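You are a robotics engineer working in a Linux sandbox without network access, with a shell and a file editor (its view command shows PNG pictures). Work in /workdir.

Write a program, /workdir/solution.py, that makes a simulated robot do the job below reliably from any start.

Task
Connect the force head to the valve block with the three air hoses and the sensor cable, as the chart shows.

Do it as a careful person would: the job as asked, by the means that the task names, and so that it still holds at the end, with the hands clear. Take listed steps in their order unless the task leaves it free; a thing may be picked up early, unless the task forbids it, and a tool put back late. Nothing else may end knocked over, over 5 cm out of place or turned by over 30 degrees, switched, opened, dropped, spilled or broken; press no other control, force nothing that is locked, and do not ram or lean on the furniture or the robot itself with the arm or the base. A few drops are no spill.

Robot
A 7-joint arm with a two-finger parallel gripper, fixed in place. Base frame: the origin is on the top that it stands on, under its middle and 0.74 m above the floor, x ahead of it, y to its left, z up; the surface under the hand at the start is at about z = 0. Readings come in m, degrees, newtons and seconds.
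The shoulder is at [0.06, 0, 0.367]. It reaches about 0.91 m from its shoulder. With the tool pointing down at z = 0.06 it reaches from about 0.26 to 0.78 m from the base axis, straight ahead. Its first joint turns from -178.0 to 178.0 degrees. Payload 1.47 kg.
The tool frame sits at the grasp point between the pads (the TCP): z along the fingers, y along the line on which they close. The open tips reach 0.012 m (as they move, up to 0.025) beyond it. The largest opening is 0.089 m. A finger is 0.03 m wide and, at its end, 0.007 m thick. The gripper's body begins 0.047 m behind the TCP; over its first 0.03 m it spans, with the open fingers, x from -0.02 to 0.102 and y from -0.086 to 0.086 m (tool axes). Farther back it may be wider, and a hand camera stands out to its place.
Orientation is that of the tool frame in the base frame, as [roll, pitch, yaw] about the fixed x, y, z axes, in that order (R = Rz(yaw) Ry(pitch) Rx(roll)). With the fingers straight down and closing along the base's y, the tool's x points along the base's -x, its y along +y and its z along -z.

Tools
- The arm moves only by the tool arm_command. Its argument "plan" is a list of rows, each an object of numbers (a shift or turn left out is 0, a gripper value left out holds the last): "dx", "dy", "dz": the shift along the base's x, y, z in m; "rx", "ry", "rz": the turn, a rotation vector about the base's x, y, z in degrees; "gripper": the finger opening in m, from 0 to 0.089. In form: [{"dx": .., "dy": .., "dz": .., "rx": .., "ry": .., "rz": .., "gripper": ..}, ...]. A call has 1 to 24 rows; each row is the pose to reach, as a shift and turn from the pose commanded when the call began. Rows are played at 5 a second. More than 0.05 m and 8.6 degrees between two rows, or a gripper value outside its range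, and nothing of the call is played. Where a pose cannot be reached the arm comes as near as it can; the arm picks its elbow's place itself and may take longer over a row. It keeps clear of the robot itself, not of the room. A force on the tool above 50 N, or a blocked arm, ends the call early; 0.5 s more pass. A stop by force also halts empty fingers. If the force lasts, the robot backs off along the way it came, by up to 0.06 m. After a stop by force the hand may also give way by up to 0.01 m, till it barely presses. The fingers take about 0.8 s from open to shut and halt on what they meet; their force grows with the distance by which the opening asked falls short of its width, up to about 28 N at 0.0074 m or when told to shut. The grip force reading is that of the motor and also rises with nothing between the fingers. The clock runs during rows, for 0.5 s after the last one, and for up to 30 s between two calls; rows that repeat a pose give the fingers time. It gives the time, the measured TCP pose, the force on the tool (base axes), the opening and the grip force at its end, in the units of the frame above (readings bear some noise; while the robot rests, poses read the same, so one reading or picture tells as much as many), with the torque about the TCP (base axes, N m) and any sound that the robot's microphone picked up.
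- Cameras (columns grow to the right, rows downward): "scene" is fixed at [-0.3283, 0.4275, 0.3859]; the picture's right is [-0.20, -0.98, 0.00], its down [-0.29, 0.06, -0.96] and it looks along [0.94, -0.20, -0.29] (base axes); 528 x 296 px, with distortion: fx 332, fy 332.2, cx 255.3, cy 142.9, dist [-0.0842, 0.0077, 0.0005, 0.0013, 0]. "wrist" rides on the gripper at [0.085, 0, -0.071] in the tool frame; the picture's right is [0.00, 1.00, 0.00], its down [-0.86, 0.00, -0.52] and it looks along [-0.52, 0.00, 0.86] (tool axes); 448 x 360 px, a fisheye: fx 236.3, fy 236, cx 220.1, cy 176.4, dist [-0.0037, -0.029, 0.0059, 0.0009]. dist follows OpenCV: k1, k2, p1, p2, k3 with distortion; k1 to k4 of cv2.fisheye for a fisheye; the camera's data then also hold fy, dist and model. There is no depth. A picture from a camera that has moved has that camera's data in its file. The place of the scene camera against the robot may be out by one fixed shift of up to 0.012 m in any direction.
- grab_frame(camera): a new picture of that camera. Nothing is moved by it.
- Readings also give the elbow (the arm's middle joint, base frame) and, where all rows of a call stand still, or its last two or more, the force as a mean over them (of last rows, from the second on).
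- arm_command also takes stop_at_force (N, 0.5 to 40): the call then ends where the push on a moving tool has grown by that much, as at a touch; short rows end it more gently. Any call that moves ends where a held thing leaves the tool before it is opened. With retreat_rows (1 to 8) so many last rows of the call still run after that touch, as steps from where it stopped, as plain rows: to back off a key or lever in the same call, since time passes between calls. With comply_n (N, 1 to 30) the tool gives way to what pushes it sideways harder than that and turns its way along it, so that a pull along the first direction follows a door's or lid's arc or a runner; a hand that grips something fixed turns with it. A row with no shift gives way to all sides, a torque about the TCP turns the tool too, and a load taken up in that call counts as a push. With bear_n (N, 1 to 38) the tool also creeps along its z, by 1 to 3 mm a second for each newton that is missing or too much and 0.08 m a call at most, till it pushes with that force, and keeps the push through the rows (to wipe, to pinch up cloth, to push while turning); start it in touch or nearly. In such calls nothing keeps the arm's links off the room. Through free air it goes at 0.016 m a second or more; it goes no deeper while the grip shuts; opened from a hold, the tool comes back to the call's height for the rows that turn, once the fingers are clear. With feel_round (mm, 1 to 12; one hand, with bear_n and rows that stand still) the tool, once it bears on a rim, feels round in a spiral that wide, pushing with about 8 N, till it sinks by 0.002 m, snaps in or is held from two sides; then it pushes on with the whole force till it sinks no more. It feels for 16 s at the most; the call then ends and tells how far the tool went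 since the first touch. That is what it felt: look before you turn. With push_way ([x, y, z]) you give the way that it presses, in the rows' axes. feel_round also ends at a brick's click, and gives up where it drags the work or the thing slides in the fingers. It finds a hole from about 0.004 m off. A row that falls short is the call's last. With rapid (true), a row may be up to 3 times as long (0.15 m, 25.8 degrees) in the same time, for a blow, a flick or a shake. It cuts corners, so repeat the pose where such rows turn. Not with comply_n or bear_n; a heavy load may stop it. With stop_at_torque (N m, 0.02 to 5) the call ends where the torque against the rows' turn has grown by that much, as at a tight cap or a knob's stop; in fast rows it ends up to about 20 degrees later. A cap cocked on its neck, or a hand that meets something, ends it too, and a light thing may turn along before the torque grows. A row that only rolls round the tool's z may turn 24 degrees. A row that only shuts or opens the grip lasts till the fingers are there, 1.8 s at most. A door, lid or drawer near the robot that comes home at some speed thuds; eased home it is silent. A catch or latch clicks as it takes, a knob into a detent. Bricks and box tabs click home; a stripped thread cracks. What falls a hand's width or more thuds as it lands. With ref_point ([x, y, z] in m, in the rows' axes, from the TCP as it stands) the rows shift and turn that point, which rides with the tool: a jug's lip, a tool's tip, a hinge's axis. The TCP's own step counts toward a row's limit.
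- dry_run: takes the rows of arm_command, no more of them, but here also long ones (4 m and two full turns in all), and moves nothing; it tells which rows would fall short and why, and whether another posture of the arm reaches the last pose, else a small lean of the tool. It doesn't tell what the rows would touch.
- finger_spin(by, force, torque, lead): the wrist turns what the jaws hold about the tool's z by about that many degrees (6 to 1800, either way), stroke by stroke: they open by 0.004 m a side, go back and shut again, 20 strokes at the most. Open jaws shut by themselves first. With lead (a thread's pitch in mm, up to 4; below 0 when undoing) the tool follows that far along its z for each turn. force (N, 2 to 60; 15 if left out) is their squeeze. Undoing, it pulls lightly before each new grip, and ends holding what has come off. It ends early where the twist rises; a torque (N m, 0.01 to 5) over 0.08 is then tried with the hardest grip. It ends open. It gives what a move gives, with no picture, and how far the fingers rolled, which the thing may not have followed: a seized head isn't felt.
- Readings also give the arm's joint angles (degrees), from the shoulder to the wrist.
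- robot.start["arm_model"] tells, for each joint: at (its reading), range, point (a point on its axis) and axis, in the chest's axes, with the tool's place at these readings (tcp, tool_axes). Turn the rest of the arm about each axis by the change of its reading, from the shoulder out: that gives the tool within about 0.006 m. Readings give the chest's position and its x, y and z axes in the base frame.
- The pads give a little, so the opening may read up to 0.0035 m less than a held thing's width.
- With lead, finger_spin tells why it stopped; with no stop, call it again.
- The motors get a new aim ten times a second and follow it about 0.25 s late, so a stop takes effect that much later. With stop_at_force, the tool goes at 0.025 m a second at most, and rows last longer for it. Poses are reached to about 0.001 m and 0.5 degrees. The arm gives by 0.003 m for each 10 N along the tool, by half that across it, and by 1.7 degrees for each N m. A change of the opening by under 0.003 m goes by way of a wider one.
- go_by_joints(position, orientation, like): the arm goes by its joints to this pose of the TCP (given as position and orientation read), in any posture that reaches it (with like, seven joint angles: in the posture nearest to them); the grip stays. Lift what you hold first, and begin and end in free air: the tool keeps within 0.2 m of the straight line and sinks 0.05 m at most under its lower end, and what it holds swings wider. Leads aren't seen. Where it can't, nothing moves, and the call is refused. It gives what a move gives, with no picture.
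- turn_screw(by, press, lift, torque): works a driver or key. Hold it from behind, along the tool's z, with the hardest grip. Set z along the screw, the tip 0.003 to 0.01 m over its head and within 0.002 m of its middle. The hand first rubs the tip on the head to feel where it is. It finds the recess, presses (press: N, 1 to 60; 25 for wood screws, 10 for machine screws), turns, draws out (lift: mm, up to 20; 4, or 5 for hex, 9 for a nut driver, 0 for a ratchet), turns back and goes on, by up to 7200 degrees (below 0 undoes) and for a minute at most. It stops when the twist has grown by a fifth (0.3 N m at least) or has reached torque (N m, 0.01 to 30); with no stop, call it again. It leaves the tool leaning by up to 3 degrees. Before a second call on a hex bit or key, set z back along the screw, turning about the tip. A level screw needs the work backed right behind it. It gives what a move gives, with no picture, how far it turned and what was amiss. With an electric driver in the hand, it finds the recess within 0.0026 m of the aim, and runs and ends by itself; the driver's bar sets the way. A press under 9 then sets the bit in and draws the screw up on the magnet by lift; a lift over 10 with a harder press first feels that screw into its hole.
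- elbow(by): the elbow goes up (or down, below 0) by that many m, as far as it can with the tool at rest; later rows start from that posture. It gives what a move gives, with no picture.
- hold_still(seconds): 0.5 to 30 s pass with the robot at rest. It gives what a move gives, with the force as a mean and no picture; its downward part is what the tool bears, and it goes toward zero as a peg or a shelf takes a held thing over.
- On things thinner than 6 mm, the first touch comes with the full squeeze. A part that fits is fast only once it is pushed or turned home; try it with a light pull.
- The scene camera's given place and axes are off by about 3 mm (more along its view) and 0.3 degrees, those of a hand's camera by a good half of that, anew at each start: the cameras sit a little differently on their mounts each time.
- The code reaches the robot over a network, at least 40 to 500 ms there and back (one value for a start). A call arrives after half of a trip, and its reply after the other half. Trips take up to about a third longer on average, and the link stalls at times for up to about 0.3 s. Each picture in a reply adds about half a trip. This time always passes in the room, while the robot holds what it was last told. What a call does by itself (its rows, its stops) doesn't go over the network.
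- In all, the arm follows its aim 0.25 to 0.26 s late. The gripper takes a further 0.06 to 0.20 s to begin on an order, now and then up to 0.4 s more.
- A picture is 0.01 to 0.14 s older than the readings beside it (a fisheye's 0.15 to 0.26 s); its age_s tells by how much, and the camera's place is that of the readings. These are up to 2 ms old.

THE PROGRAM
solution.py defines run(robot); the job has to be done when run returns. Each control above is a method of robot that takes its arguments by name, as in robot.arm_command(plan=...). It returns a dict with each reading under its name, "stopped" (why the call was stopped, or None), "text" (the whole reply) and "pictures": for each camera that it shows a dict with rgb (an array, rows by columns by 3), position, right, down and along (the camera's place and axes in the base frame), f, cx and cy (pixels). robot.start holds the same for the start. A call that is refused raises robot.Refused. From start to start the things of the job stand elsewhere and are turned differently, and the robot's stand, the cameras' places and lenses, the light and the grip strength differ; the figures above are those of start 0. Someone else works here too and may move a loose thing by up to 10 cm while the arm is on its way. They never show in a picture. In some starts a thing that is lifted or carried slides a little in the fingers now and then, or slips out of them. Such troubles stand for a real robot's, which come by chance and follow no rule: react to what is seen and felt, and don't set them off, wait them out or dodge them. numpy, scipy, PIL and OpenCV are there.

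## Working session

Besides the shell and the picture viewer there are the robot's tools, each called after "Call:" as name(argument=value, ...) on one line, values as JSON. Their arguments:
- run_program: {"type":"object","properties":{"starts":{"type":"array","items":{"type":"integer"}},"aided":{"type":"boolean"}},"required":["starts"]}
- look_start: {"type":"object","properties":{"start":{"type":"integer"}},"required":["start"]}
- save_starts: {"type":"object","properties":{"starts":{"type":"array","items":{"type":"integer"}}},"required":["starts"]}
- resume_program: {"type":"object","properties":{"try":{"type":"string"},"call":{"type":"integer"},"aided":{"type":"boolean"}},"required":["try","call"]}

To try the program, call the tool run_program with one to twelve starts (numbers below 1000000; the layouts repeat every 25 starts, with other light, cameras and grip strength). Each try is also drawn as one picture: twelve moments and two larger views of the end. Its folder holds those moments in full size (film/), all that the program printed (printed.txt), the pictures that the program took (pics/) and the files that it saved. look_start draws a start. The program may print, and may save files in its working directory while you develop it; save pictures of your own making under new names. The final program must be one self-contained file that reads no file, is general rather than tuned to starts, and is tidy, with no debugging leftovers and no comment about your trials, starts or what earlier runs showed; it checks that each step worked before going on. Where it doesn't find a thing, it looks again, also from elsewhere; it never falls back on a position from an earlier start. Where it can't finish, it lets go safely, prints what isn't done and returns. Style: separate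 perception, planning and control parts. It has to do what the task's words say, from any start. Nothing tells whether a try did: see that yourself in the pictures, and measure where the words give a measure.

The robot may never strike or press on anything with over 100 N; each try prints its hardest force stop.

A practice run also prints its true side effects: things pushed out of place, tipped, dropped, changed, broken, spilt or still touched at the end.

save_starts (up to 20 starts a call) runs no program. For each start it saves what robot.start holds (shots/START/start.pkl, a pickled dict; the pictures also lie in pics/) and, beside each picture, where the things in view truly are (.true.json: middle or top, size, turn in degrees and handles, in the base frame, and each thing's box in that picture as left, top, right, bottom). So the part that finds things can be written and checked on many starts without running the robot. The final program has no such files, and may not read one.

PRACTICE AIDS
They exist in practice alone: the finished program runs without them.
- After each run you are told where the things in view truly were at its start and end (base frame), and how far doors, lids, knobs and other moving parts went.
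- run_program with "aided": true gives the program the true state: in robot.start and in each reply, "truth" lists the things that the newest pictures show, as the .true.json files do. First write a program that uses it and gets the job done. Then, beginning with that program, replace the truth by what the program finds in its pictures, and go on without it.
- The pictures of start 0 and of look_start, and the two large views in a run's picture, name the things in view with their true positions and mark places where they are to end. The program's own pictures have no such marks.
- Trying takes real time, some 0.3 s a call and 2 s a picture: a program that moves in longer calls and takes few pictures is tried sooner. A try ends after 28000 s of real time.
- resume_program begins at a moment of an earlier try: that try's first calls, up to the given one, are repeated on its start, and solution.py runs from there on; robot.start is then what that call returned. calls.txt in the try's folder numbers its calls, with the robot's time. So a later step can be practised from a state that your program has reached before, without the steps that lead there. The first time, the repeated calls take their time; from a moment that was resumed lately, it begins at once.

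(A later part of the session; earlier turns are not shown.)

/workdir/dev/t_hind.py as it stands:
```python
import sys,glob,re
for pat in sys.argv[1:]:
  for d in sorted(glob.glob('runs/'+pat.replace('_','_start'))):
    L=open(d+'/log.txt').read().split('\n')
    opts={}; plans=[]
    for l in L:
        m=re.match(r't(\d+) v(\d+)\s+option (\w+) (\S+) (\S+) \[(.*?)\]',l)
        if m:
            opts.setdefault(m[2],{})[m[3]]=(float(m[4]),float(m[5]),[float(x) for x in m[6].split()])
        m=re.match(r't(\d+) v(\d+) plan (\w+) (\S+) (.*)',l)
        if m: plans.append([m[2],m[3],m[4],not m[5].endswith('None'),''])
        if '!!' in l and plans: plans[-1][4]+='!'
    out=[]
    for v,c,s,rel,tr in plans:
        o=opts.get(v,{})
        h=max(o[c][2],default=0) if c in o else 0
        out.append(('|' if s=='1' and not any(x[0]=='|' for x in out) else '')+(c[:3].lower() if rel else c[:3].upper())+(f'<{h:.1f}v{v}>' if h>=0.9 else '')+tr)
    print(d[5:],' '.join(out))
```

```bash
cd /workdir && grep -v option runs/044_start706/log.txt | cut -c1-220 | head -150; python dev/t_hind.py '044_*'
```

```text
t38 v10 plan yellow -1  G(0.486 0.145 t0 h-12 st0.301 f-192 r0) G(0.520 0.205 t0 h-12 st0.301 f-192 r0)
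t44 v11 seen G(0.486 0.144 t0 h-10 st0.301 f-190 r0) 2.91 [31.10 14.10 -12.20 132.80 5.10 33.50 -153.10]
t50 v11 down 0.40 0.0000 [0.60 0.40 1.20]
t53 v11 grip [0.49 0.14 0.0262] 0.0047
t63 v11 carried True False 0.520 0.205 0.045 h-12 [-0.30 0.30 0.20] 0.0047 False
t72 v12 plan yellow -1  G(0.257 0.181 t0 h-168 st0.035 f-168 r0) None
t78 v13 seen G(0.257 0.181 t0 h-169 st0.035 f-169 r0) 0.0000 [35.20 -17.70 8.80 169.30 5.60 28.50 26.60]
t84 v13 down 0.40 0.0000 [-0.30 -0.20 0.60]
t87 v14 astride 1.09 0 0.54
t89 v14 grip [0.26 0.18 0.0263] 0.0146
t94 v15 held [-0.40 -0.0880 0.14] 0 -0.25 0.58 0.0146 [14.70 8.00 10.10 148.00 -2.70 23.90 -62.80]
t100 v15 short 0.44 0.0001 0.0146
t101 v15 out 20.88
t105 v15 felt 0.17 [-0.63 -0.17 0.0182]
t109 v15 felt 9.43 [0.42 -9.43 -2.44]
t111 v15 pushed 0.0137 True [0.44 -13.74 -2.31] -2.00
t120 v16 plan red -1  G(0.193 0.382 t0 h-186 st0.035 f-186 r0) None
t127 v17 seen G(0.193 0.382 t0 h-186 st0.035 f-186 r0) 0.0000 [56.80 7.10 13.50 142.30 -3.30 30.90 78.40]
t132 v17 down 0.30 0.0000 [1.00 0.40 1.20]
t134 v18 astride -0.0810 0 0.85
t137 v18 grip [0.19 0.38 0.0260] 0.0148
t142 v19 held [-0.84 -0.15 0.21] 0 -0.76 0.87 0.0148 [16.70 2.00 11.20 155.80 -0.80 22.20 -61.10]
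t149 v19 short -0.45 -0.90 0.0148
t149 v19 out 20.54
t154 v19 felt 12.04 [-0.32 -12.04 0.25]
t156 v19 pushed 0.0141 True [-0.35 -14.11 0.0188] -0.70
t165 v20 plan black -1  G(0.499 0.227 t0 h-175 st0.213 f-175 r0) G(0.476 0.212 t0 h-190 st0.213 f-190 r0)
t171 v21 seen G(0.499 0.226 t0 h-176 st0.213 f-176 r0) 2.28 [39.60 20.60 -12.50 122.90 7.20 37.10 17.30]
t178 v21 down 0.40 0.0000 [0.70 -0.20 0.40]
t180 v21 grip [0.50 0.23 0.0261] 0.0059
t202 v21 carried True False 0.476 0.212 0.045 h-190 [-0.80 -0.20 -1.00] 0.0059 True
t211 v22 plan black -1  G(0.434 0.308 t0 h-309 st0.035 f-311 r0)shallow G(0.494 0.203 t0 h-204 st0.035 f-206 r0)
t221 v23 seen G(0.432 0.311 t0 h-308 st0.035 f-317 r0)shallow 0.80 [58.60 20.00 -19.20 124.90 10.60 36.50 160.10]
t228 v23 down 0.60 0.0000 [0.30 -0.10 1.40]
t230 v24 astride 0.65 -10 0.59
t233 v24 grip [0.43 0.31 0.0320] 0.0153
t245 v24 carried True False 0.494 0.203 0.045 h-204 [-0.30 -0.20 -0.10] 0.0153 True
t256 v25 plan blue -1  G(0.217 0.268 t0 h-176 st0.035 f-176 r0) None
t260 v26 seen G(0.216 0.268 t0 h-177 st0.035 f-177 r0) 0.0000 [45.50 -8.90 15.00 160.90 4.90 28.00 52.70]
t266 v26 down 0.20 0.0000 [-0.30 -0.30 0.80]
t268 v27 astride 1.53 0 0.89
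t271 v27 grip [0.22 0.27 0.0262] 0.0149
t276 v28 held [-0.20 0.16 -0.11] 0 -0.80 0.93 0.0149 [26.80 -3.20 5.50 162.40 1.30 20.80 -58.50]
t282 v28 short 0.52 -0.60 0.0149
t283 v28 out 20.73
t287 v28 felt 10.84 [-0.12 -10.84 -0.23]
t289 v28 pushed 0.0140 True [0.17 -13.97 0.0426] -0.50
t298 v29 plan black -1  G(0.420 0.230 t0 h-259 st0.035 f-259 r10) None
t305 v30 seen G(0.418 0.234 t0 h-257 st0.035 f-257 r20) 0.33 [39.60 10.20 -7.00 137.70 2.80 32.10 108.80]
t312 v30 down 0.30 0.0000 [-0.40 0.10 -1.20]
t316 v31 astride -23.01 0 0.99
t323 v32 astride -1.82 0 0.63
t326 v32 grip [0.42 0.21 0.0267] 0.0089
t326 v32 !! Trouble with the black lead's plug on the near block: the fingers did not close on it alone.
t336 v33 plan black -1  G(0.419 0.229 t0 h-258 st0.035 f-258 r0)shallow G(0.734 0.203 t0 h-198 st0.035 f-198 r0)
t344 v34 seen G(0.417 0.235 t0 h-257 st0.035 f-257 r0)shallow 0.80 [44.50 10.60 -11.70 137.70 4.10 32.10 107.80]
t350 v34 down 0.20 0.0000 [0.10 0.80 0.30]
t352 v35 astride -3.71 12 0.72
t356 v35 grip [0.42 0.23 0.0311] 0.0150
t375 v35 carried True False 0.734 0.203 0.045 h-198 [-1.30 0.20 -0.30] 0.0150 True
t437 v47 plan yellow 1  G(0.747 0.190 t0 h-153 st0.125 f27 r0) G(0.706 0.216 t0 h-210 st0.125 f-30 r0)
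t443 v48 seen G(0.745 0.192 t0 h-152 st0.125 f28 r0) 1.86 [21.50 65.80 -15.00 45.00 14.40 70.70 -17.10]
t449 v48 down 0.30 0.0000 [-0.30 -0.20 1.30]
t452 v48 grip [0.74 0.19 0.0262] 0.0044
t466 v48 carried True False 0.706 0.216 0.045 h-210 [-0.30 -0.10 -0.30] 0.0044 False
t484 v51 plan yellow 1  G(0.785 0.171 t20 h-30 st0.035 f-30 r0) None
t491 v52 seen G(0.785 0.172 t20 h-30 st0.035 f-30 r0) 0.20 [17.30 57.10 -0.30 64.30 -19.80 46.90 -120.00]
t496 v52 down 0.0774 20.00 [0.80 -0.50 0.30]
t499 v53 astride 0.29 0 0.41
t502 v53 grip [0.78 0.18 0.0299] 0.0149
t507 v54 held [0.11 -0.22 0.33] 0 0.77 0.34 0.0149 [39.50 32.10 -15.20 109.30 -13.10 49.20 -54.90]
t513 v54 short -0.90 -0.60 0.0149
t514 v54 out 21.41
t519 v54 felt 9.96 [0.55 -9.96 1.91]
t523 v54 pushed 0.0216 True [0.66 -21.59 0.94] 18.10
t538 v57 plan red 1  G(0.687 0.359 t7 h-12 st0.035 f-12 r0) None
t544 v58 seen G(0.687 0.360 t7 h-12 st0.035 f-12 r0) 0.0700 [27.60 60.20 7.10 55.10 -12.30 60.20 -131.80]
t551 v58 down 0.0583 7.00 [0.40 -0.90 0.50]
t553 v59 astride 1.59 0 0.67
t556 v59 grip [0.68 0.36 0.0279] 0.0151
t561 v60 held [-0.87 -0.54 0.62] 0 -0.42 0.73 0.0150 [28.60 33.80 -10.10 105.80 -1.40 43.30 -68.60]
t567 v60 short -0.32 -0.30 0.0150
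t568 v60 out 22.48
t572 v60 felt 0.60 [-0.91 -0.60 0.55]
t576 v60 felt 9.53 [-0.0780 -9.53 -0.77]
t580 v60 pushed 0.0140 True [-0.0074 -14.03 -0.87] 5.20
t595 v63 plan blue 1  G(0.697 0.308 t7 h-7 st0.035 f-7 r0) None
t601 v64 seen G(0.697 0.308 t7 h-7 st0.035 f-7 r0) 0.0700 [21.50 55.10 8.80 65.40 -13.20 54.40 -139.10]
t606 v64 down 0.46 7.00 [0.30 0.30 0.10]
t609 v65 astride -0.15 0 0.72
t611 v65 grip [0.70 0.31 0.0277] 0.0150
t616 v66 held [-0.42 -0.19 0.30] 0 0.51 0.70 0.0150 [23.20 48.40 -8.60 80.10 0.10 54.20 -72.70]
t623 v66 short -0.36 -0.70 0.0150
t624 v66 out 20.51
t628 v66 felt 9.63 [0.0678 -9.63 0.27]
t633 v66 pushed 0.0140 True [0.0360 -13.98 -0.0264] 4.80
t676 v76 sits yellow -1 0.54 -0.31 0.54 [0.43 0.91 0.66]
t676 v76 sits red -1 0.56 -0.48 -0.13 [0.74 0.82 0.67]
t676 v76 sits blue -1 0.61 -0.91 0.24 [0.70 0.87 0.70]
t679 v77 sits yellow 1 0.51 -0.58 -0.59 [0.41 0.91 0.58]
t679 v77 sits red 1 0.54 -0.27 -0.20 [0.75 0.82 0.62]
t679 v77 sits blue 1 0.61 -0.94 -0.32 [0.71 0.88 0.64]
t759 v96 sits yellow -1 0.53 -0.18 0.64 [0.43 0.90 0.65]
t759 v96 sits red -1 0.55 -0.43 -0.0575 [0.74 0.81 0.67]
t759 v96 sits blue -1 0.61 -0.73 0.31 [0.70 0.88 0.67]
t762 v97 sits yellow 1 0.51 -0.60 -0.68 [0.41 0.92 0.58]
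t762 v97 sits red 1 0.55 -0.19 -0.44 [0.74 0.82 0.63]
t762 v97 sits blue 1 0.62 -0.96 -0.53 [0.72 0.88 0.64]
t844 v116 sits yellow -1 0.54 0.0073 0.82 [0.43 0.91 0.66]
t844 v116 sits red -1 0.55 -0.56 0.0188 [0.75 0.80 0.71]
t844 v116 sits blue -1 0.62 -0.76 0.58 [0.71 0.88 0.67]
t848 v117 sits yellow 1 0.50 -0.52 -0.81 [0.42 0.91 0.56]
t848 v117 sits red 1 0.54 -0.25 -0.53 [0.75 0.81 0.64]
t848 v117 sits blue 1 0.61 -0.91 -0.89 [0.71 0.88 0.64]
t851 v117 !! Not done: the black lead's plug on the near block; the black lead's plug on the far block
044_start700 bla RED YEL BLU BLA |blu RED YEL BLA BLU!
044_start701 bla YEL RED BLU BLA |YEL RED! BLA RED BLU!
044_start702 yel bla YEL RED BLA<1.0v25> BLU |YEL BLA RED<1.2v41> BLU!
044_start703 yel YEL RED BLU<1.0v20> BLA |yel YEL RED blu BLU BLA!
044_start704 blu RED<1.5v12> yel<1.2v16> yel yel yel yel YEL BLU BLA |blu<1.0v42> yel RED YEL BLA BLU!
044_start705 yel red bla YEL RED BLU BLA |YEL<1.5v32> RED BLA BLU!
044_start706 yel YEL<1.5v12> RED<1.6v16> bla bla BLU BLA! bla |yel YEL RED BLU!
044_start707 yel yel blu YEL BLU RED BLA |blu<1.5v32> yel blu<1.5v38> YEL blu RED BLA BLU!
044_start708 yel! red RED<1.5v15> blu BLU<1.5v22> BLA<1.5v26> yel yel YEL |YEL RED bla BLA BLU!
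044_start709 bla yel YEL BLU RED BLA |blu<1.5v30> YEL<1.5v33> RED BLA BLU!
044_start711 bla yel yel YEL<1.5v16> red RED BLU BLA |YEL RED<1.2v40> BLA BLU!
044_start714 red blu yel YEL<1.5v19> blu RED BLU BLA |blu yel YEL RED BLA BLU!
```

View /workdir/runs/044_start706/film.png

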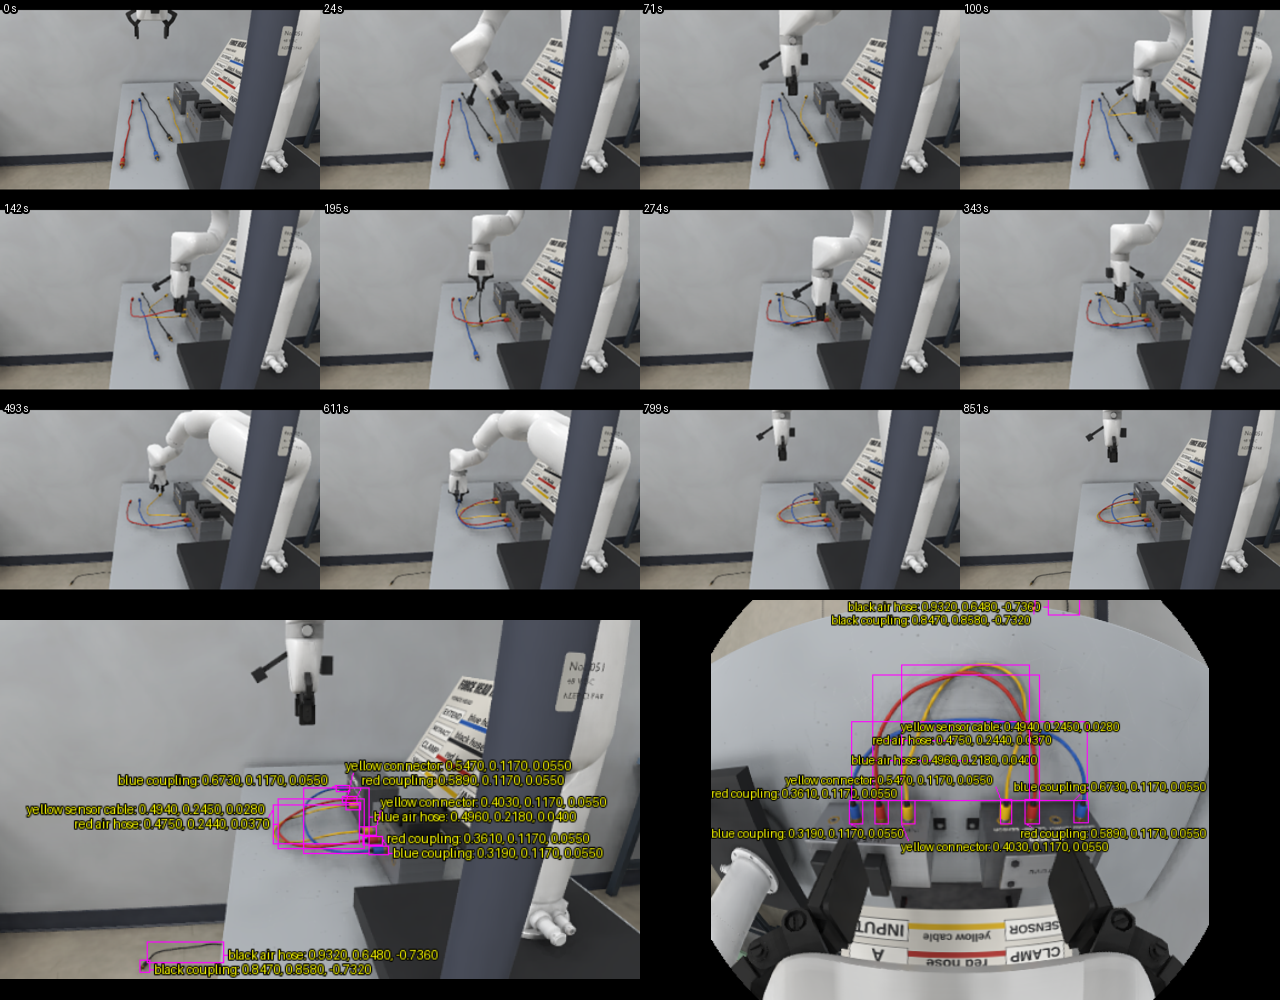

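```bash
cd /workdir && cat src/00_head.py src/30_planning.py
```

```text
"""Hook a force head up to a valve block with three air hoses and a sensor cable.

The program has four parts: geometry, perception (pictures to places), planning
(places to poses) and control (poses to robot calls).  Lengths are in metres and
angles in degrees.  A "lead" is a hose or the cable, with a plug at each end.
"""
import functools
import itertools
from dataclasses import dataclass, field, replace

import cv2
import numpy as np
from scipy import ndimage, optimize
from scipy.spatial.transform import Rotation

COLOURS = ("yellow", "red", "blue", "black")
UP = np.array([0.0, 0.0, 1.0])

# Sizes of the equipment.
SOCKET_PITCH = 0.042
SOCKET_HEIGHT = 0.055
RING_RADII = (0.0062, 0.0105)
BLOCK_HALF_LENGTH = 0.094
BLOCK_DEPTH = 0.095
BLOCK_HEIGHT = 0.11
TABLE_EDGE = 0.305  # in front of the blocks
HOSE_RADIUS = 0.003
HOSE_LENGTH = 0.47
NOSE_RADIUS, PLUG_RADIUS, BOOT_RADIUS = 0.0035, 0.0075, 0.0046
PLUG_AREA = 0.00065
# Where each part of a plug ends, measured back from the tip of its nose.
NOSE_END, COLLAR_END, BODY_END, BOOT_END = 0.013, 0.019, 0.042, 0.053
BODY_MIDDLE = (COLLAR_END + BODY_END) / 2

# Sizes of the robot.
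SHOULDER = np.array([0.06, 0.0, 0.367])
WRIST_REACH, HAND_LENGTH = 0.715, 0.205
CAMERA_IN_TOOL = np.array([0.085, 0.0, -0.071])
CAMERA_LEAN = 31.1
FINGER_REACH = 0.025
FINGER_HALF_WIDTH = 0.015
FINGER_THICKNESS = 0.007
WIDE_OPEN = 0.089



# ============================================================================
# Planning
# ============================================================================

PARK = Pose(np.array([0.38, 0.28, 0.42]), -75.0)
SEARCH_POSES = [Pose(np.array([0.42, 0.30, 0.25]), -75.0, 20.0),
                Pose(np.array([0.38, 0.28, 0.28]), -45.0, 20.0),
                Pose(np.array([0.48, 0.28, 0.28]), -105.0, 15.0)]
# How far behind its tip a plug is gripped: by its body, or by its boot to push on the body from behind.
GRIP_STATION, BOOT_STATION = 0.035, BODY_END + FINGER_HALF_WIDTH + 0.003
RUN_INS = (0.0, -0.008, 0.01, 0.02, 0.03, 0.04, 0.05, 0.06)
LEANS, INSERT_LEANS = (0.0, 7.0, 14.0, 20.0), (-6.0, 24.0)
CARRY_HEIGHT, TRAVEL_HEIGHT = 0.11, 0.18
PLUG_OPENING, HOSE_OPENING, PARTING_OPENING = 0.024, 0.018, 0.04
SHALLOW_HEIGHT = 0.0057
SAFE_OUT = TABLE_EDGE - 0.095
# A wide and a tight way for a lead to run from its socket: how far toward the other block, and how far out.
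ARCHES = (((0, 0.02), (0, 0.12), (0.04, 0.19), (0.13, 0.23)), ((0, 0.02), (0.01, 0.1), (0.05, 0.15), (0.13, 0.19)))


def aim(target, heading, tilt, distance, above=0.0):
    """The pose whose camera sees `target` at this distance, `above` degrees off its axis."""
    pose = Pose(np.zeros(3), heading, tilt)
    lean = np.radians(tilt + CAMERA_LEAN - above)
    sight = np.sin(lean) * direction(heading) - np.cos(lean) * UP
    return pose.at(target - distance * sight - pose.axes @ CAMERA_IN_TOOL)


def label_pose(block, attempt):
    return aim(block.centre, block.inward + (0, -8, 8)[attempt], 36, 0.19 - 0.01 * attempt, 8)


def calibration_poses(bench):
    near, far = bench.blocks
    return [aim(near.centre, near.inward - 42, 12, 0.25), label_pose(near, 0), label_pose(far, 0),
            aim(far.centre, far.inward + 42, 12, 0.25), Pose(bench.point(0, 0.08, 0.17), bench.inward)]


def chart_route(bench, attempt):
    """Poses that rise in front of the chart and then look down on it."""
    return [Pose(bench.point(0, 0.05, 0.42), bench.inward, 15),
            Pose(bench.point((0, -0.02, 0.02)[attempt], -0.08, 0.50 - 0.01 * attempt), bench.inward, 30)]


def table_poses(bench, side, attempt=0):
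    """Poses for looking at the table: this side of it, all of it, and the other side."""
    aside = (0.0, 0.04, -0.04)[attempt % 3]
    return [Pose(bench.point(u + aside * side, n + abs(aside), z), bench.inward)
            for u, n, z in ((0.16 * side, 0.17, 0.22), (0, 0.15, 0.30), (-0.16 * side, 0.17, 0.22))]


def inspection_poses(block):
    return [Pose(level(block.centre + out * block.outward + aside * block.right, 0.17), block.inward)
            for out, aside in ((0.04, 0.0), (0.08, 0.04), (0.08, -0.04))]


def ports_of(bench, wiring):
    return [Port(colour, side, block.socket(wiring[colour][k]), block.inward)
            for k, (side, block) in enumerate(zip((-1, 1), bench.blocks)) for colour in COLOURS]


def stretch(pose):
    """How far out from the shoulder's axis this pose takes the wrist."""
    return np.linalg.norm(level(pose.position - HAND_LENGTH * pose.axes[:, 2] - SHOULDER))


def wrist_range(place, margin=0.0):
    """The least and the greatest heading that the hand can have at this place, less a margin."""
    bearing = heading_of(place - SHOULDER)
    return bearing - 350 + margin, bearing - 5 - margin


def within_reach(pose):
    """The pose, drawn in and turned as far as the arm's length and the wrist's range require."""
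    excess = max(stretch(pose) - WRIST_REACH + np.interp(pose.position[2], (0.1, 0.3), (0.0, 0.035)), 0)
    return replace(pose.shifted(-excess * direction(heading_of(pose.position - SHOULDER))),
                   heading=float(np.clip(pose.heading, *wrist_range(pose.position))))


def can_take(bench, pose, opening, margin=0.0):
    """Whether the hand can come straight down to this pose, with `margin` to spare around it."""
    least, most = wrist_range(pose.position, 600 * margin)
    if not (0.2 + margin < stretch(pose) < WRIST_REACH and least < pose.heading < most):
        return False
    points = hand_points(opening) @ pose.axes.T + pose.position
    return all(box.distance(level(pose.position, box.low)) > 0.2
               or box.reaching_down().distance(points).min() > box.berth + margin for box in bench.obstacles)


@dataclass
class Grasp:
    """A grip at a place on the table, `station` behind the tip of a lead that runs along `facing`.

    The fingers land `run_in` nearer the tip and slide back along the table, which sweeps
    off any other lead that crosses there.  A `shallow` grip on a plug stays above a hose
    that lies beside it, but is only good for moving the plug into the open.
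    """
    place: np.ndarray
    heading: float
    facing: float
    station: float
    run_in: float = 0.0
    shallow: bool = False

    @property
    def on_plug(self):
        return self.station < BOOT_END

    @property
    def opening(self):
        return PLUG_OPENING + round(0.0005 * abs(self.heading - self.facing), 3) if self.on_plug else HOSE_OPENING

    def pose(self):
        """The fingertips stand on the table.  For a plug that lies far out, the hand leans."""
        for tilt in LEANS if self.on_plug and not self.shallow else LEANS[:1]:
            pose = Pose(np.zeros(3), self.heading, tilt)
            height = SHALLOW_HEIGHT if self.shallow else FINGER_HALF_WIDTH * np.sin(np.radians(tilt))
            pose = pose.at(level(self.place, height) - pose.fingertips)
            if stretch(pose.shifted(max(self.run_in, 0) * direction(self.facing))) < WRIST_REACH - 0.01:
                break
        return pose

    @property
    def landing(self):
        return self.pose.shifted(self.run_in * direction(self.facing))

    def has_room(self, bench, margin=0.0):
        return bench.n(self.place) < TABLE_EDGE - 0.015 - margin and all(
            can_take(bench, pose, self.opening, margin) for pose in (self.pose, self.landing)[:1 + bool(self.run_in)])

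    @property
    def effort(self):
        if self.on_plug:
            return self.pose.tilt / 100 + 0.8 * self.shallow + (0.15 + 6 * abs(self.run_in) if self.run_in else 0.0)
        twist = self.heading - self.facing
        return 1.0 + 6 * self.station + abs(twist) / 1800 + abs(wrap(2 * twist)) / 80


class Crowding:
    """Tells how much the other leads are in the way of grips on one lead."""

    def __init__(self, table, colour):
        self.table = table
        self.low, self.thick, self.high = (table.clutter(colour, above) for above in (0.0, 0.01, 0.02))

    def _share(self, image, pose, nearest, farthest):
        offsets = np.array([(x, side * y, 0) for x in np.linspace(-0.018, 0.018, 15)
                            for y in np.arange(nearest, farthest + 0.001, 0.0015) for side in (-1, 1)])
        return self.table.read(image, level(pose.fingertips + turned(offsets, pose.heading), HOSE_RADIUS)).mean()

    def cost(self, grasp):
        """No lead may be under the fingertips, and no raised one between them or close beside them."""
        inner, outer = (PLUG_RADIUS if grasp.on_plug else HOSE_RADIUS) + 0.003, grasp.opening / 2 + FINGER_THICKNESS
        underfoot = self.thick if grasp.shallow else self.low
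        return (grasp.effort + 30 * self._share(underfoot, grasp.landing, inner, outer)
                + 15 * self._share(self.high, grasp.landing, 0.0, outer)
                + 3 * self._share(self.high, grasp.landing, outer, outer + 0.015))


@dataclass
class Record:
    """What has been tried for one port: the grips that failed, and where its plug was laid."""
    failed: list = field(default_factory=list)
    laid: list = field(default_factory=list)

    @property
    def attempts(self):
        return len(self.failed) + len(self.laid)


@dataclass
class Sighting:
    """The loose end that belongs in a port, and the map in which it was found."""
    port: Port
    end: End
    table: TableMap


@dataclass
class Step:
    """One thing to do for a port: a grip, and the lead's place of `rest` if it is not connected at once.

    It is then laid ready to be taken, or only `aside`.  `hardship` tells how much harder the
    other leads make the step.
    """
    sighting: Sighting
    grasp: Grasp
    rest: Grasp = None
    plug_place: np.ndarray = None
    hardship: float = 0.0
    aside: bool = False

    @property
    def port(self):
        return self.sighting.port


def natural_heading(port, heading):
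    """The heading of a loose end, counted so that turning it to its port leaves no loop."""
    return wrap(heading, port.inward + 90 * port.side)


def sight(port, table):
    """The sighting of this port's loose end; None if the map does not show its lead."""
    ends = list(table.ends[port.colour])
    if anchor := table.bench.anchor(port):
        end = ends[0] if ends else table.end_from(anchor)
    else:
        if len(ends) == 1:
            ends.append(End(None, ends[0].hose[::-1]))
        elif not ends and (hose := table.find_hose(port.colour)) is not None:
            ends = [End(None, hose), End(None, hose[::-1])]
        end = max(ends, key=lambda end: port.side * table.bench.u(end.hose[0]), default=None)
    return end and Sighting(port, end, table)


def plug_grasps(plug, port):
    """Grips on a plug; they are a little askew where the wrist cannot turn far enough."""
    place, facing = level(plug.point(GRIP_STATION)), natural_heading(port, plug.heading)
    skew = np.clip(np.clip(facing, *wrist_range(place, 2)) - facing, -16, 16)
    grasp = Grasp(place, facing + skew, facing, GRIP_STATION)
    return [replace(grasp, run_in=run_in) for run_in in RUN_INS] + [replace(grasp, shallow=True)]


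def hose_grasps(end, port, farthest):
    """Grips all along a hose, with the hand either way round, and square or a little askew."""
    for k in range(3, len(end.hose) - 2):
        facing = natural_heading(port, heading_of(end.hose[k - 2] - end.hose[k + 2]))
        if (station := end.station + k * TableMap.STEP) < farthest:
            for flip, skew in itertools.product((0, -180, 180), (0, -11, 11)):
                yield Grasp(level(end.hose[k]), facing + flip + skew, facing, station)


def seen_again(grasp, table, port):
    """The same grip as a closer view shows it; None if the lead has gone or there is no room."""
    grasps = []
    if grasp.on_plug:
        grasps = [seen for end in table.ends[port.colour] for seen in plug_grasps(end.plug, port)
                  if seen.shallow == grasp.shallow]
    elif found := table.hose_near(port.colour, grasp.place, grasp.heading):
        point, heading = found
        facing = grasp.facing + wrap(2 * (heading - grasp.facing)) / 2
        grasps = [Grasp(level(point + shift * direction(facing)), heading + skew, facing, grasp.station + abs(shift))
                  for skew in (0, -6, 6, -12, 12) for shift in (0, -0.005, 0.005)]
    return min((seen for seen in grasps if np.linalg.norm(seen.place - grasp.place) < 0.06
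                and abs(seen.facing - grasp.facing) < 40 and seen.has_room(table.bench, -0.003)),
               key=Crowding(table, port.colour).cost, default=None)


def free_layings(grasp, sighting, bend):
    """Ways to lay a lead with two loose ends: the grip's places, the plug's places, the turns, the costs.

    The hoses are stiff: the whole lead follows the hand, and pushes on the others.  So it is
    turned little, and must not be sent toward the table's edge.
    """
    port, bench = sighting.port, sighting.table.bench
    most = max(30, 120 * min(0.1 / grasp.station, 1) ** 2) // 15 * 15
    u, n, turns = (values.ravel() for values in np.meshgrid(
        np.arange(-0.345, 0.346, 0.015), np.arange(0.07, 0.251, 0.015), np.arange(-most, most + 1, 15)))
    plugs = bench.point(u[:, None], n[:, None])
    places = plugs - (grasp.station - BODY_MIDDLE) * direction(grasp.facing + bend + turns)
    course = sighting.end.course[::-6]
    outermost = bench.n(places[:, None] + turned(course - grasp.place, 0.8 * turns[:, None])).max(1)
    slants = port.side * (grasp.facing + bend + turns - port.inward)
    costs = (np.abs(turns) / 200 + np.abs(slants - 75) / 400 + 3 * np.maximum((places - grasp.place) @ bench.outward, 0)
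             + 30 * np.maximum(outermost - max(bench.n(course).max(), SAFE_OUT), 0))
    return places, plugs, turns, np.where((slants > 15) & (slants < 120), costs, np.inf)


def anchored_layings(grasp, port, anchor):
    """The same for a lead with one end in its port, which only stays in an easy arc from there."""
    bends, shapes = (values.ravel() for values in np.meshgrid(np.arange(66, 151, 3), np.geomspace(1.3, 6, 12)))
    shares = 1 - np.linspace(1, 0, 30) ** shapes[:, None]
    headings = port.inward + port.side * (180 - bends[:, None] * shares)
    places = level(anchor.hose_start) + direction(headings).mean(1) * (HOSE_LENGTH + BOOT_END - grasp.station - 0.01)
    plugs = places + (grasp.station - BODY_MIDDLE) * direction(headings[:, -1])
    span = plugs - level(anchor.hose_start)
    costs = (6 * np.maximum(0.42 - np.linalg.norm(span, axis=1), 0)
             + 6 * np.maximum(-span @ direction(anchor.inward) - 0.11, 0))
    return places, plugs, headings[:, -1] - grasp.facing, costs


def relaying(grasp, sighting, record, ready, keep_off=()):
    """The step that lays a lead in the open, and not across the ends in `keep_off`; or None.

    With `ready`, the hand must then be able to take its plug.
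    """
    port, table, bench = sighting.port, sighting.table, sighting.table.bench
    if anchor := bench.anchor(port):
        places, plugs, turns, costs = anchored_layings(grasp, port, anchor)
        plug_heading, margin = grasp.facing, 0.02
    else:
        bend = np.clip(wrap(heading_of(sighting.end.middle - grasp.place) - grasp.facing), -10, 10)
        places, plugs, turns, costs = free_layings(grasp, sighting, bend)
        plug_heading = grasp.facing + 1.5 * bend
        margin = min(0.015 + 0.15 * max(grasp.station - 0.1, 0) + 0.008 * len(record.laid), 0.04)
    clutter = table.clutter(port.colour, blur=0.014)
    tried = [failed.place for failed in record.failed] + record.laid
    costs = (costs + 12 * table.read(clutter, plugs) + 4 * table.read(clutter, places)
             + 4 * np.linalg.norm(places - grasp.place, axis=1)
             + 10 * np.maximum(np.linalg.norm(level(plugs - SHOULDER), axis=1) - WRIST_REACH, 0)
             + sum(np.linalg.norm(plugs - spot, axis=1) < 0.03 for spot in tried))
    tails = np.linspace(plugs, plugs - 0.22 * direction(plug_heading + turns), 15)
    for end in keep_off:
        gaps = np.linalg.norm(level(tails[:, :, None] - end.course[:24]), axis=-1).min(axis=(0, 2))
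        costs += np.where(gaps < 0.015, np.inf, 20 * np.maximum(0.04 - gaps, 0))
    in_the_open = (np.minimum(bench.n(places), bench.n(plugs)) > 0.06) & (bench.n(plugs) < TABLE_EDGE - 0.035)
    for k in sorted(np.flatnonzero(in_the_open & np.isfinite(costs)), key=costs.__getitem__):
        rest = Grasp(places[k], grasp.heading + turns[k], grasp.facing + turns[k], grasp.station)
        on_plug = Grasp(plugs[k], plug_heading + turns[k], plug_heading + turns[k], GRIP_STATION)
        if (on_plug.has_room(bench, margin) if ready else bench.n(plugs[k]) > 0.15) and rest.has_room(bench):
            return Step(sighting, grasp, rest, plugs[k])
    return None


def step_for(sighting, record):
    """The easiest step for a loose end; None if there is none."""
    port, end, table = sighting.port, sighting.end, sighting.table
    crowding, anchor = Crowding(table, port.colour), table.bench.anchor(port)

    def cost(grasp):
        return crowding.cost(grasp) + 2 * sum(np.linalg.norm(grasp.place - failed.place) < 0.02
                                              for failed in record.failed if failed.shallow == grasp.shallow)
    grasps = [*(plug_grasps(end.plug, port) if end.plug else []), *hose_grasps(end, port, 0.3 if anchor else 0.38)]
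    if anchor and len(end.hose) < 30 and (from_anchor := table.end_from(anchor)):
        grasps += hose_grasps(from_anchor, port, 0.3)
    grasps = [grasp for grasp in grasps if grasp.has_room(table.bench)]
    for ready, grasp in itertools.product((True, False), sorted(grasps, key=cost)[:12]):
        firm = grasp.on_plug and not grasp.shallow
        if step := Step(sighting, grasp) if firm else relaying(grasp, sighting, record, ready):
            return replace(step, hardship=cost(grasp) - min(other.effort for other in grasps))
    return None


def hindrance(step, other):
    """How much it would hinder the other step if this one came first."""
    port, table, bench = step.port, step.sighting.table, step.sighting.table.bench
    u = bench.u(port.mouth)
    corners = np.array([[bench.point(u - port.side * inward, n) for inward, n in arch] for arch in ARCHES])
    arches = np.linspace(corners[:, :-1], corners[:, 1:], 10)

    def under_arch(points, part=slice(None)):
        covered = arches[:, :, part].reshape(-1, 3)
        return np.linalg.norm(level(np.array(points)[:, None] - covered), axis=-1).min() < 0.03
    buried = under_arch([other.sighting.end.middle, other.grasp.place])
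    if other.rest:
        buried = 1.5 * (buried or under_arch(other.sighting.end.course, slice(1)))
    shut_out = not other.grasp.has_room(Bench(bench.blocks, bench.filled | {port}))
    crossed = under_arch(other.sighting.end.course) and abs(bench.u(other.port.mouth)) < abs(u)
    lifted = [0.6 * table.lies_on(other.port.colour, port.colour, step.sighting.end.hose[:count]) for count in (18, 32)]
    if step.aside:
        return lifted[0]
    return max(buried, 1.6 * shut_out, 0.45 * crossed) * (0.3 if step.rest else 1.0) + sum(lifted)


def setting_aside(step, steps, record):
    """The step that moves this step's plug out of the way of the inner ports' steps; None if there is no call for it."""
    bench = step.sighting.table.bench
    inner = [other for other in steps if abs(bench.u(other.port.mouth)) < abs(bench.u(step.port.mouth))]
    if (step.rest or not bench.anchor(step.port) or len(record.laid) > 1
            or all(hindrance(other, step) < 1 for other in inner)):
        return None
    aside = relaying(step.grasp, step.sighting, record, True, [other.sighting.end for other in inner])
    return aside and replace(aside, hardship=step.hardship, aside=True)


def next_step(sightings, records, last_port):
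    """The step to do next on one block; None if there is none.

    The block is filled from the inside outward, unless that would bury or lift another end,
    another lead is in the way, a lead lies near the table's edge or has just been laid ready.
    """
    steps = [step for sighting in sightings if (step := step_for(sighting, records[sighting.port]))]
    asides = [aside for step in steps if (aside := setting_aside(step, steps, records[step.port]))]

    def cost(step):
        bench, record = step.sighting.table.bench, records[step.port]
        outermost = bench.n(step.sighting.end.middle if bench.anchor(step.port) else step.sighting.end.course).max()
        return (abs(bench.u(step.port.mouth)) + min(step.hardship, 1.5) + 0.3 * len(record.failed)
                + step.aside * (0.6 + 0.4 * len(record.laid))
                + sum(hindrance(step, other) for other in steps if other.port is not step.port)
                - 12 * np.clip(outermost - SAFE_OUT - 0.03, 0, 0.06) - 0.5 * (step.port is last_port))
    for step in steps + asides: LOG('   option', step.port.colour + '_aside' * step.aside, cost(step), step.hardship, [hindrance(step, o) for o in steps if o.port is not step.port], step.sighting.end.plug, step.grasp, step.rest)
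    return min(steps + asides, key=cost, default=None)


def out_front(bench, pose):
    return pose.shifted(max(0.055 - bench.n(pose.position), 0) * bench.outward)


def carry_route(bench, start, goal):
    """Poses that lift a lead and carry it, clear of the blocks, to above the goal."""
    start, goal = start.raised_to(CARRY_HEIGHT), goal.raised_to(CARRY_HEIGHT)
    return [start, out_front(bench, start), out_front(bench, goal)]


def is_buried(grasp, sighting):
    """Whether another lead lies on, or arches over, the stretch between a grip and its plug."""
    table, colour, end = sighting.table, sighting.port.colour, sighting.end
    hose = end.hose[:round((grasp.station - end.station) / TableMap.STEP) + 1]
    return (table.read(table.clutter(colour, above=0.02, blur=0.004), np.vstack([end.middle, hose])).max() > 0.2
            or any(table.lies_on(other, colour, hose) for other in COLOURS if other != colour))


def relay_route(bench, start, step, high):
    """Poses that carry a held lead to above its resting place.

    The `high` way draws it up and back, out from under the other leads, and lays it on top
    of them.  Half of a lead with two loose ends stays on the table, and more if it is pushed
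    backward, or it would curl up.
    """
    station, rest, anchor = step.grasp.station, step.rest, bench.anchor(step.port)
    behind = HOSE_LENGTH + BOOT_END - station
    pushed = max((step.grasp.place - rest.place) @ direction(step.grasp.facing), 0)
    height = max(min(0.03 + station, 0.3 if anchor else 0.025 + 0.5 * (behind - pushed)) * high, CARRY_HEIGHT)
    back = 0.5 * station if high and (anchor or is_buried(step.grasp, step.sighting)) else 0.0
    top = start.shifted(-back * direction(step.grasp.facing)).raised_to(height)
    beyond = rest.pose.shifted(0.2 * height * direction(rest.facing)).raised_to(height)
    corners = [start.raised_to(CARRY_HEIGHT), out_front(bench, top), out_front(bench, beyond),
               rest.pose.raised_to(CARRY_HEIGHT * 0.7)]
    route = [first.toward(second, share) for first, second in zip(corners, corners[1:]) for share in (0.25, 0.5, 0.75, 1)]
    if anchor:
        route = [on_leash(pose, anchor.hose_start, 0.86 * (behind - 0.01)) for pose in route]
    return [corners[0], *map(within_reach, route), rest.pose.shifted(0.02 * UP)]


def on_leash(pose, post, length):
    """The pose, drawn in so that its fingertips are within this length of the post."""
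    offset = pose.fingertips - post
    rise = min(offset[2], 0.55 * length)
    share = min(np.sqrt(length ** 2 - rise ** 2) / np.linalg.norm(level(offset)), 1)
    return pose.shifted(level(share * offset, rise) - offset)


def pose_at_port(port, tool, plug, gap):
    """The pose that holds the plug, as `tool` now does, `gap` in front of its socket."""
    tip_in_tool = (plug.tip - tool.position) @ tool.axes
    pose = Pose(np.zeros(3), tool.heading + wrap(port.inward - plug.heading, port.inward - tool.heading),
                float(np.clip(tool.tilt - plug.pitch, *INSERT_LEANS)))
    return pose.at(port.point(gap) - pose.axes @ tip_in_tool)


def fit_to_insert(plug, tool):
    """Whether a held plug sticks out far enough, and the hand can lean so as to hold it about level."""
    return ((plug.tip - tool.fingertips) @ plug.axis - FINGER_HALF_WIDTH > NOSE_END - 0.003
            and INSERT_LEANS[0] - 12 < tool.tilt - plug.pitch < INSERT_LEANS[1] + 12)


def search_offsets(port):
    """Shifts across a socket at which to try a plug, the likeliest first; its height is the least sure."""
    shifts = [(0.0022 * i, 0.00125 * j) for i in (-1, 0, 1) for j in range(-6, 7) if (i + j) % 2 == 0]
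    return [aside * direction(port.inward + 90) + up * UP
            for aside, up in sorted(shifts, key=lambda shift: np.hypot(1.5 * shift[0], shift[1]))]


def pose_round_plug(port, proud, station):
    """The pose whose fingers stand on either side of a plug that is this far proud of its socket."""
    return Pose(port.point(station - NOSE_END + proud) + (FINGER_REACH - PLUG_RADIUS) * UP, port.inward)


def carried(plug, tool, new_tool):
    """The held plug after the tool has gone from one pose to another."""
    turn = new_tool.axes @ tool.axes.T
    axis = turn @ plug.axis
    return Plug(plug.colour, new_tool.position + turn @ (plug.tip - tool.position),
                heading_of(axis), float(np.degrees(np.arcsin(axis[2]))))
```

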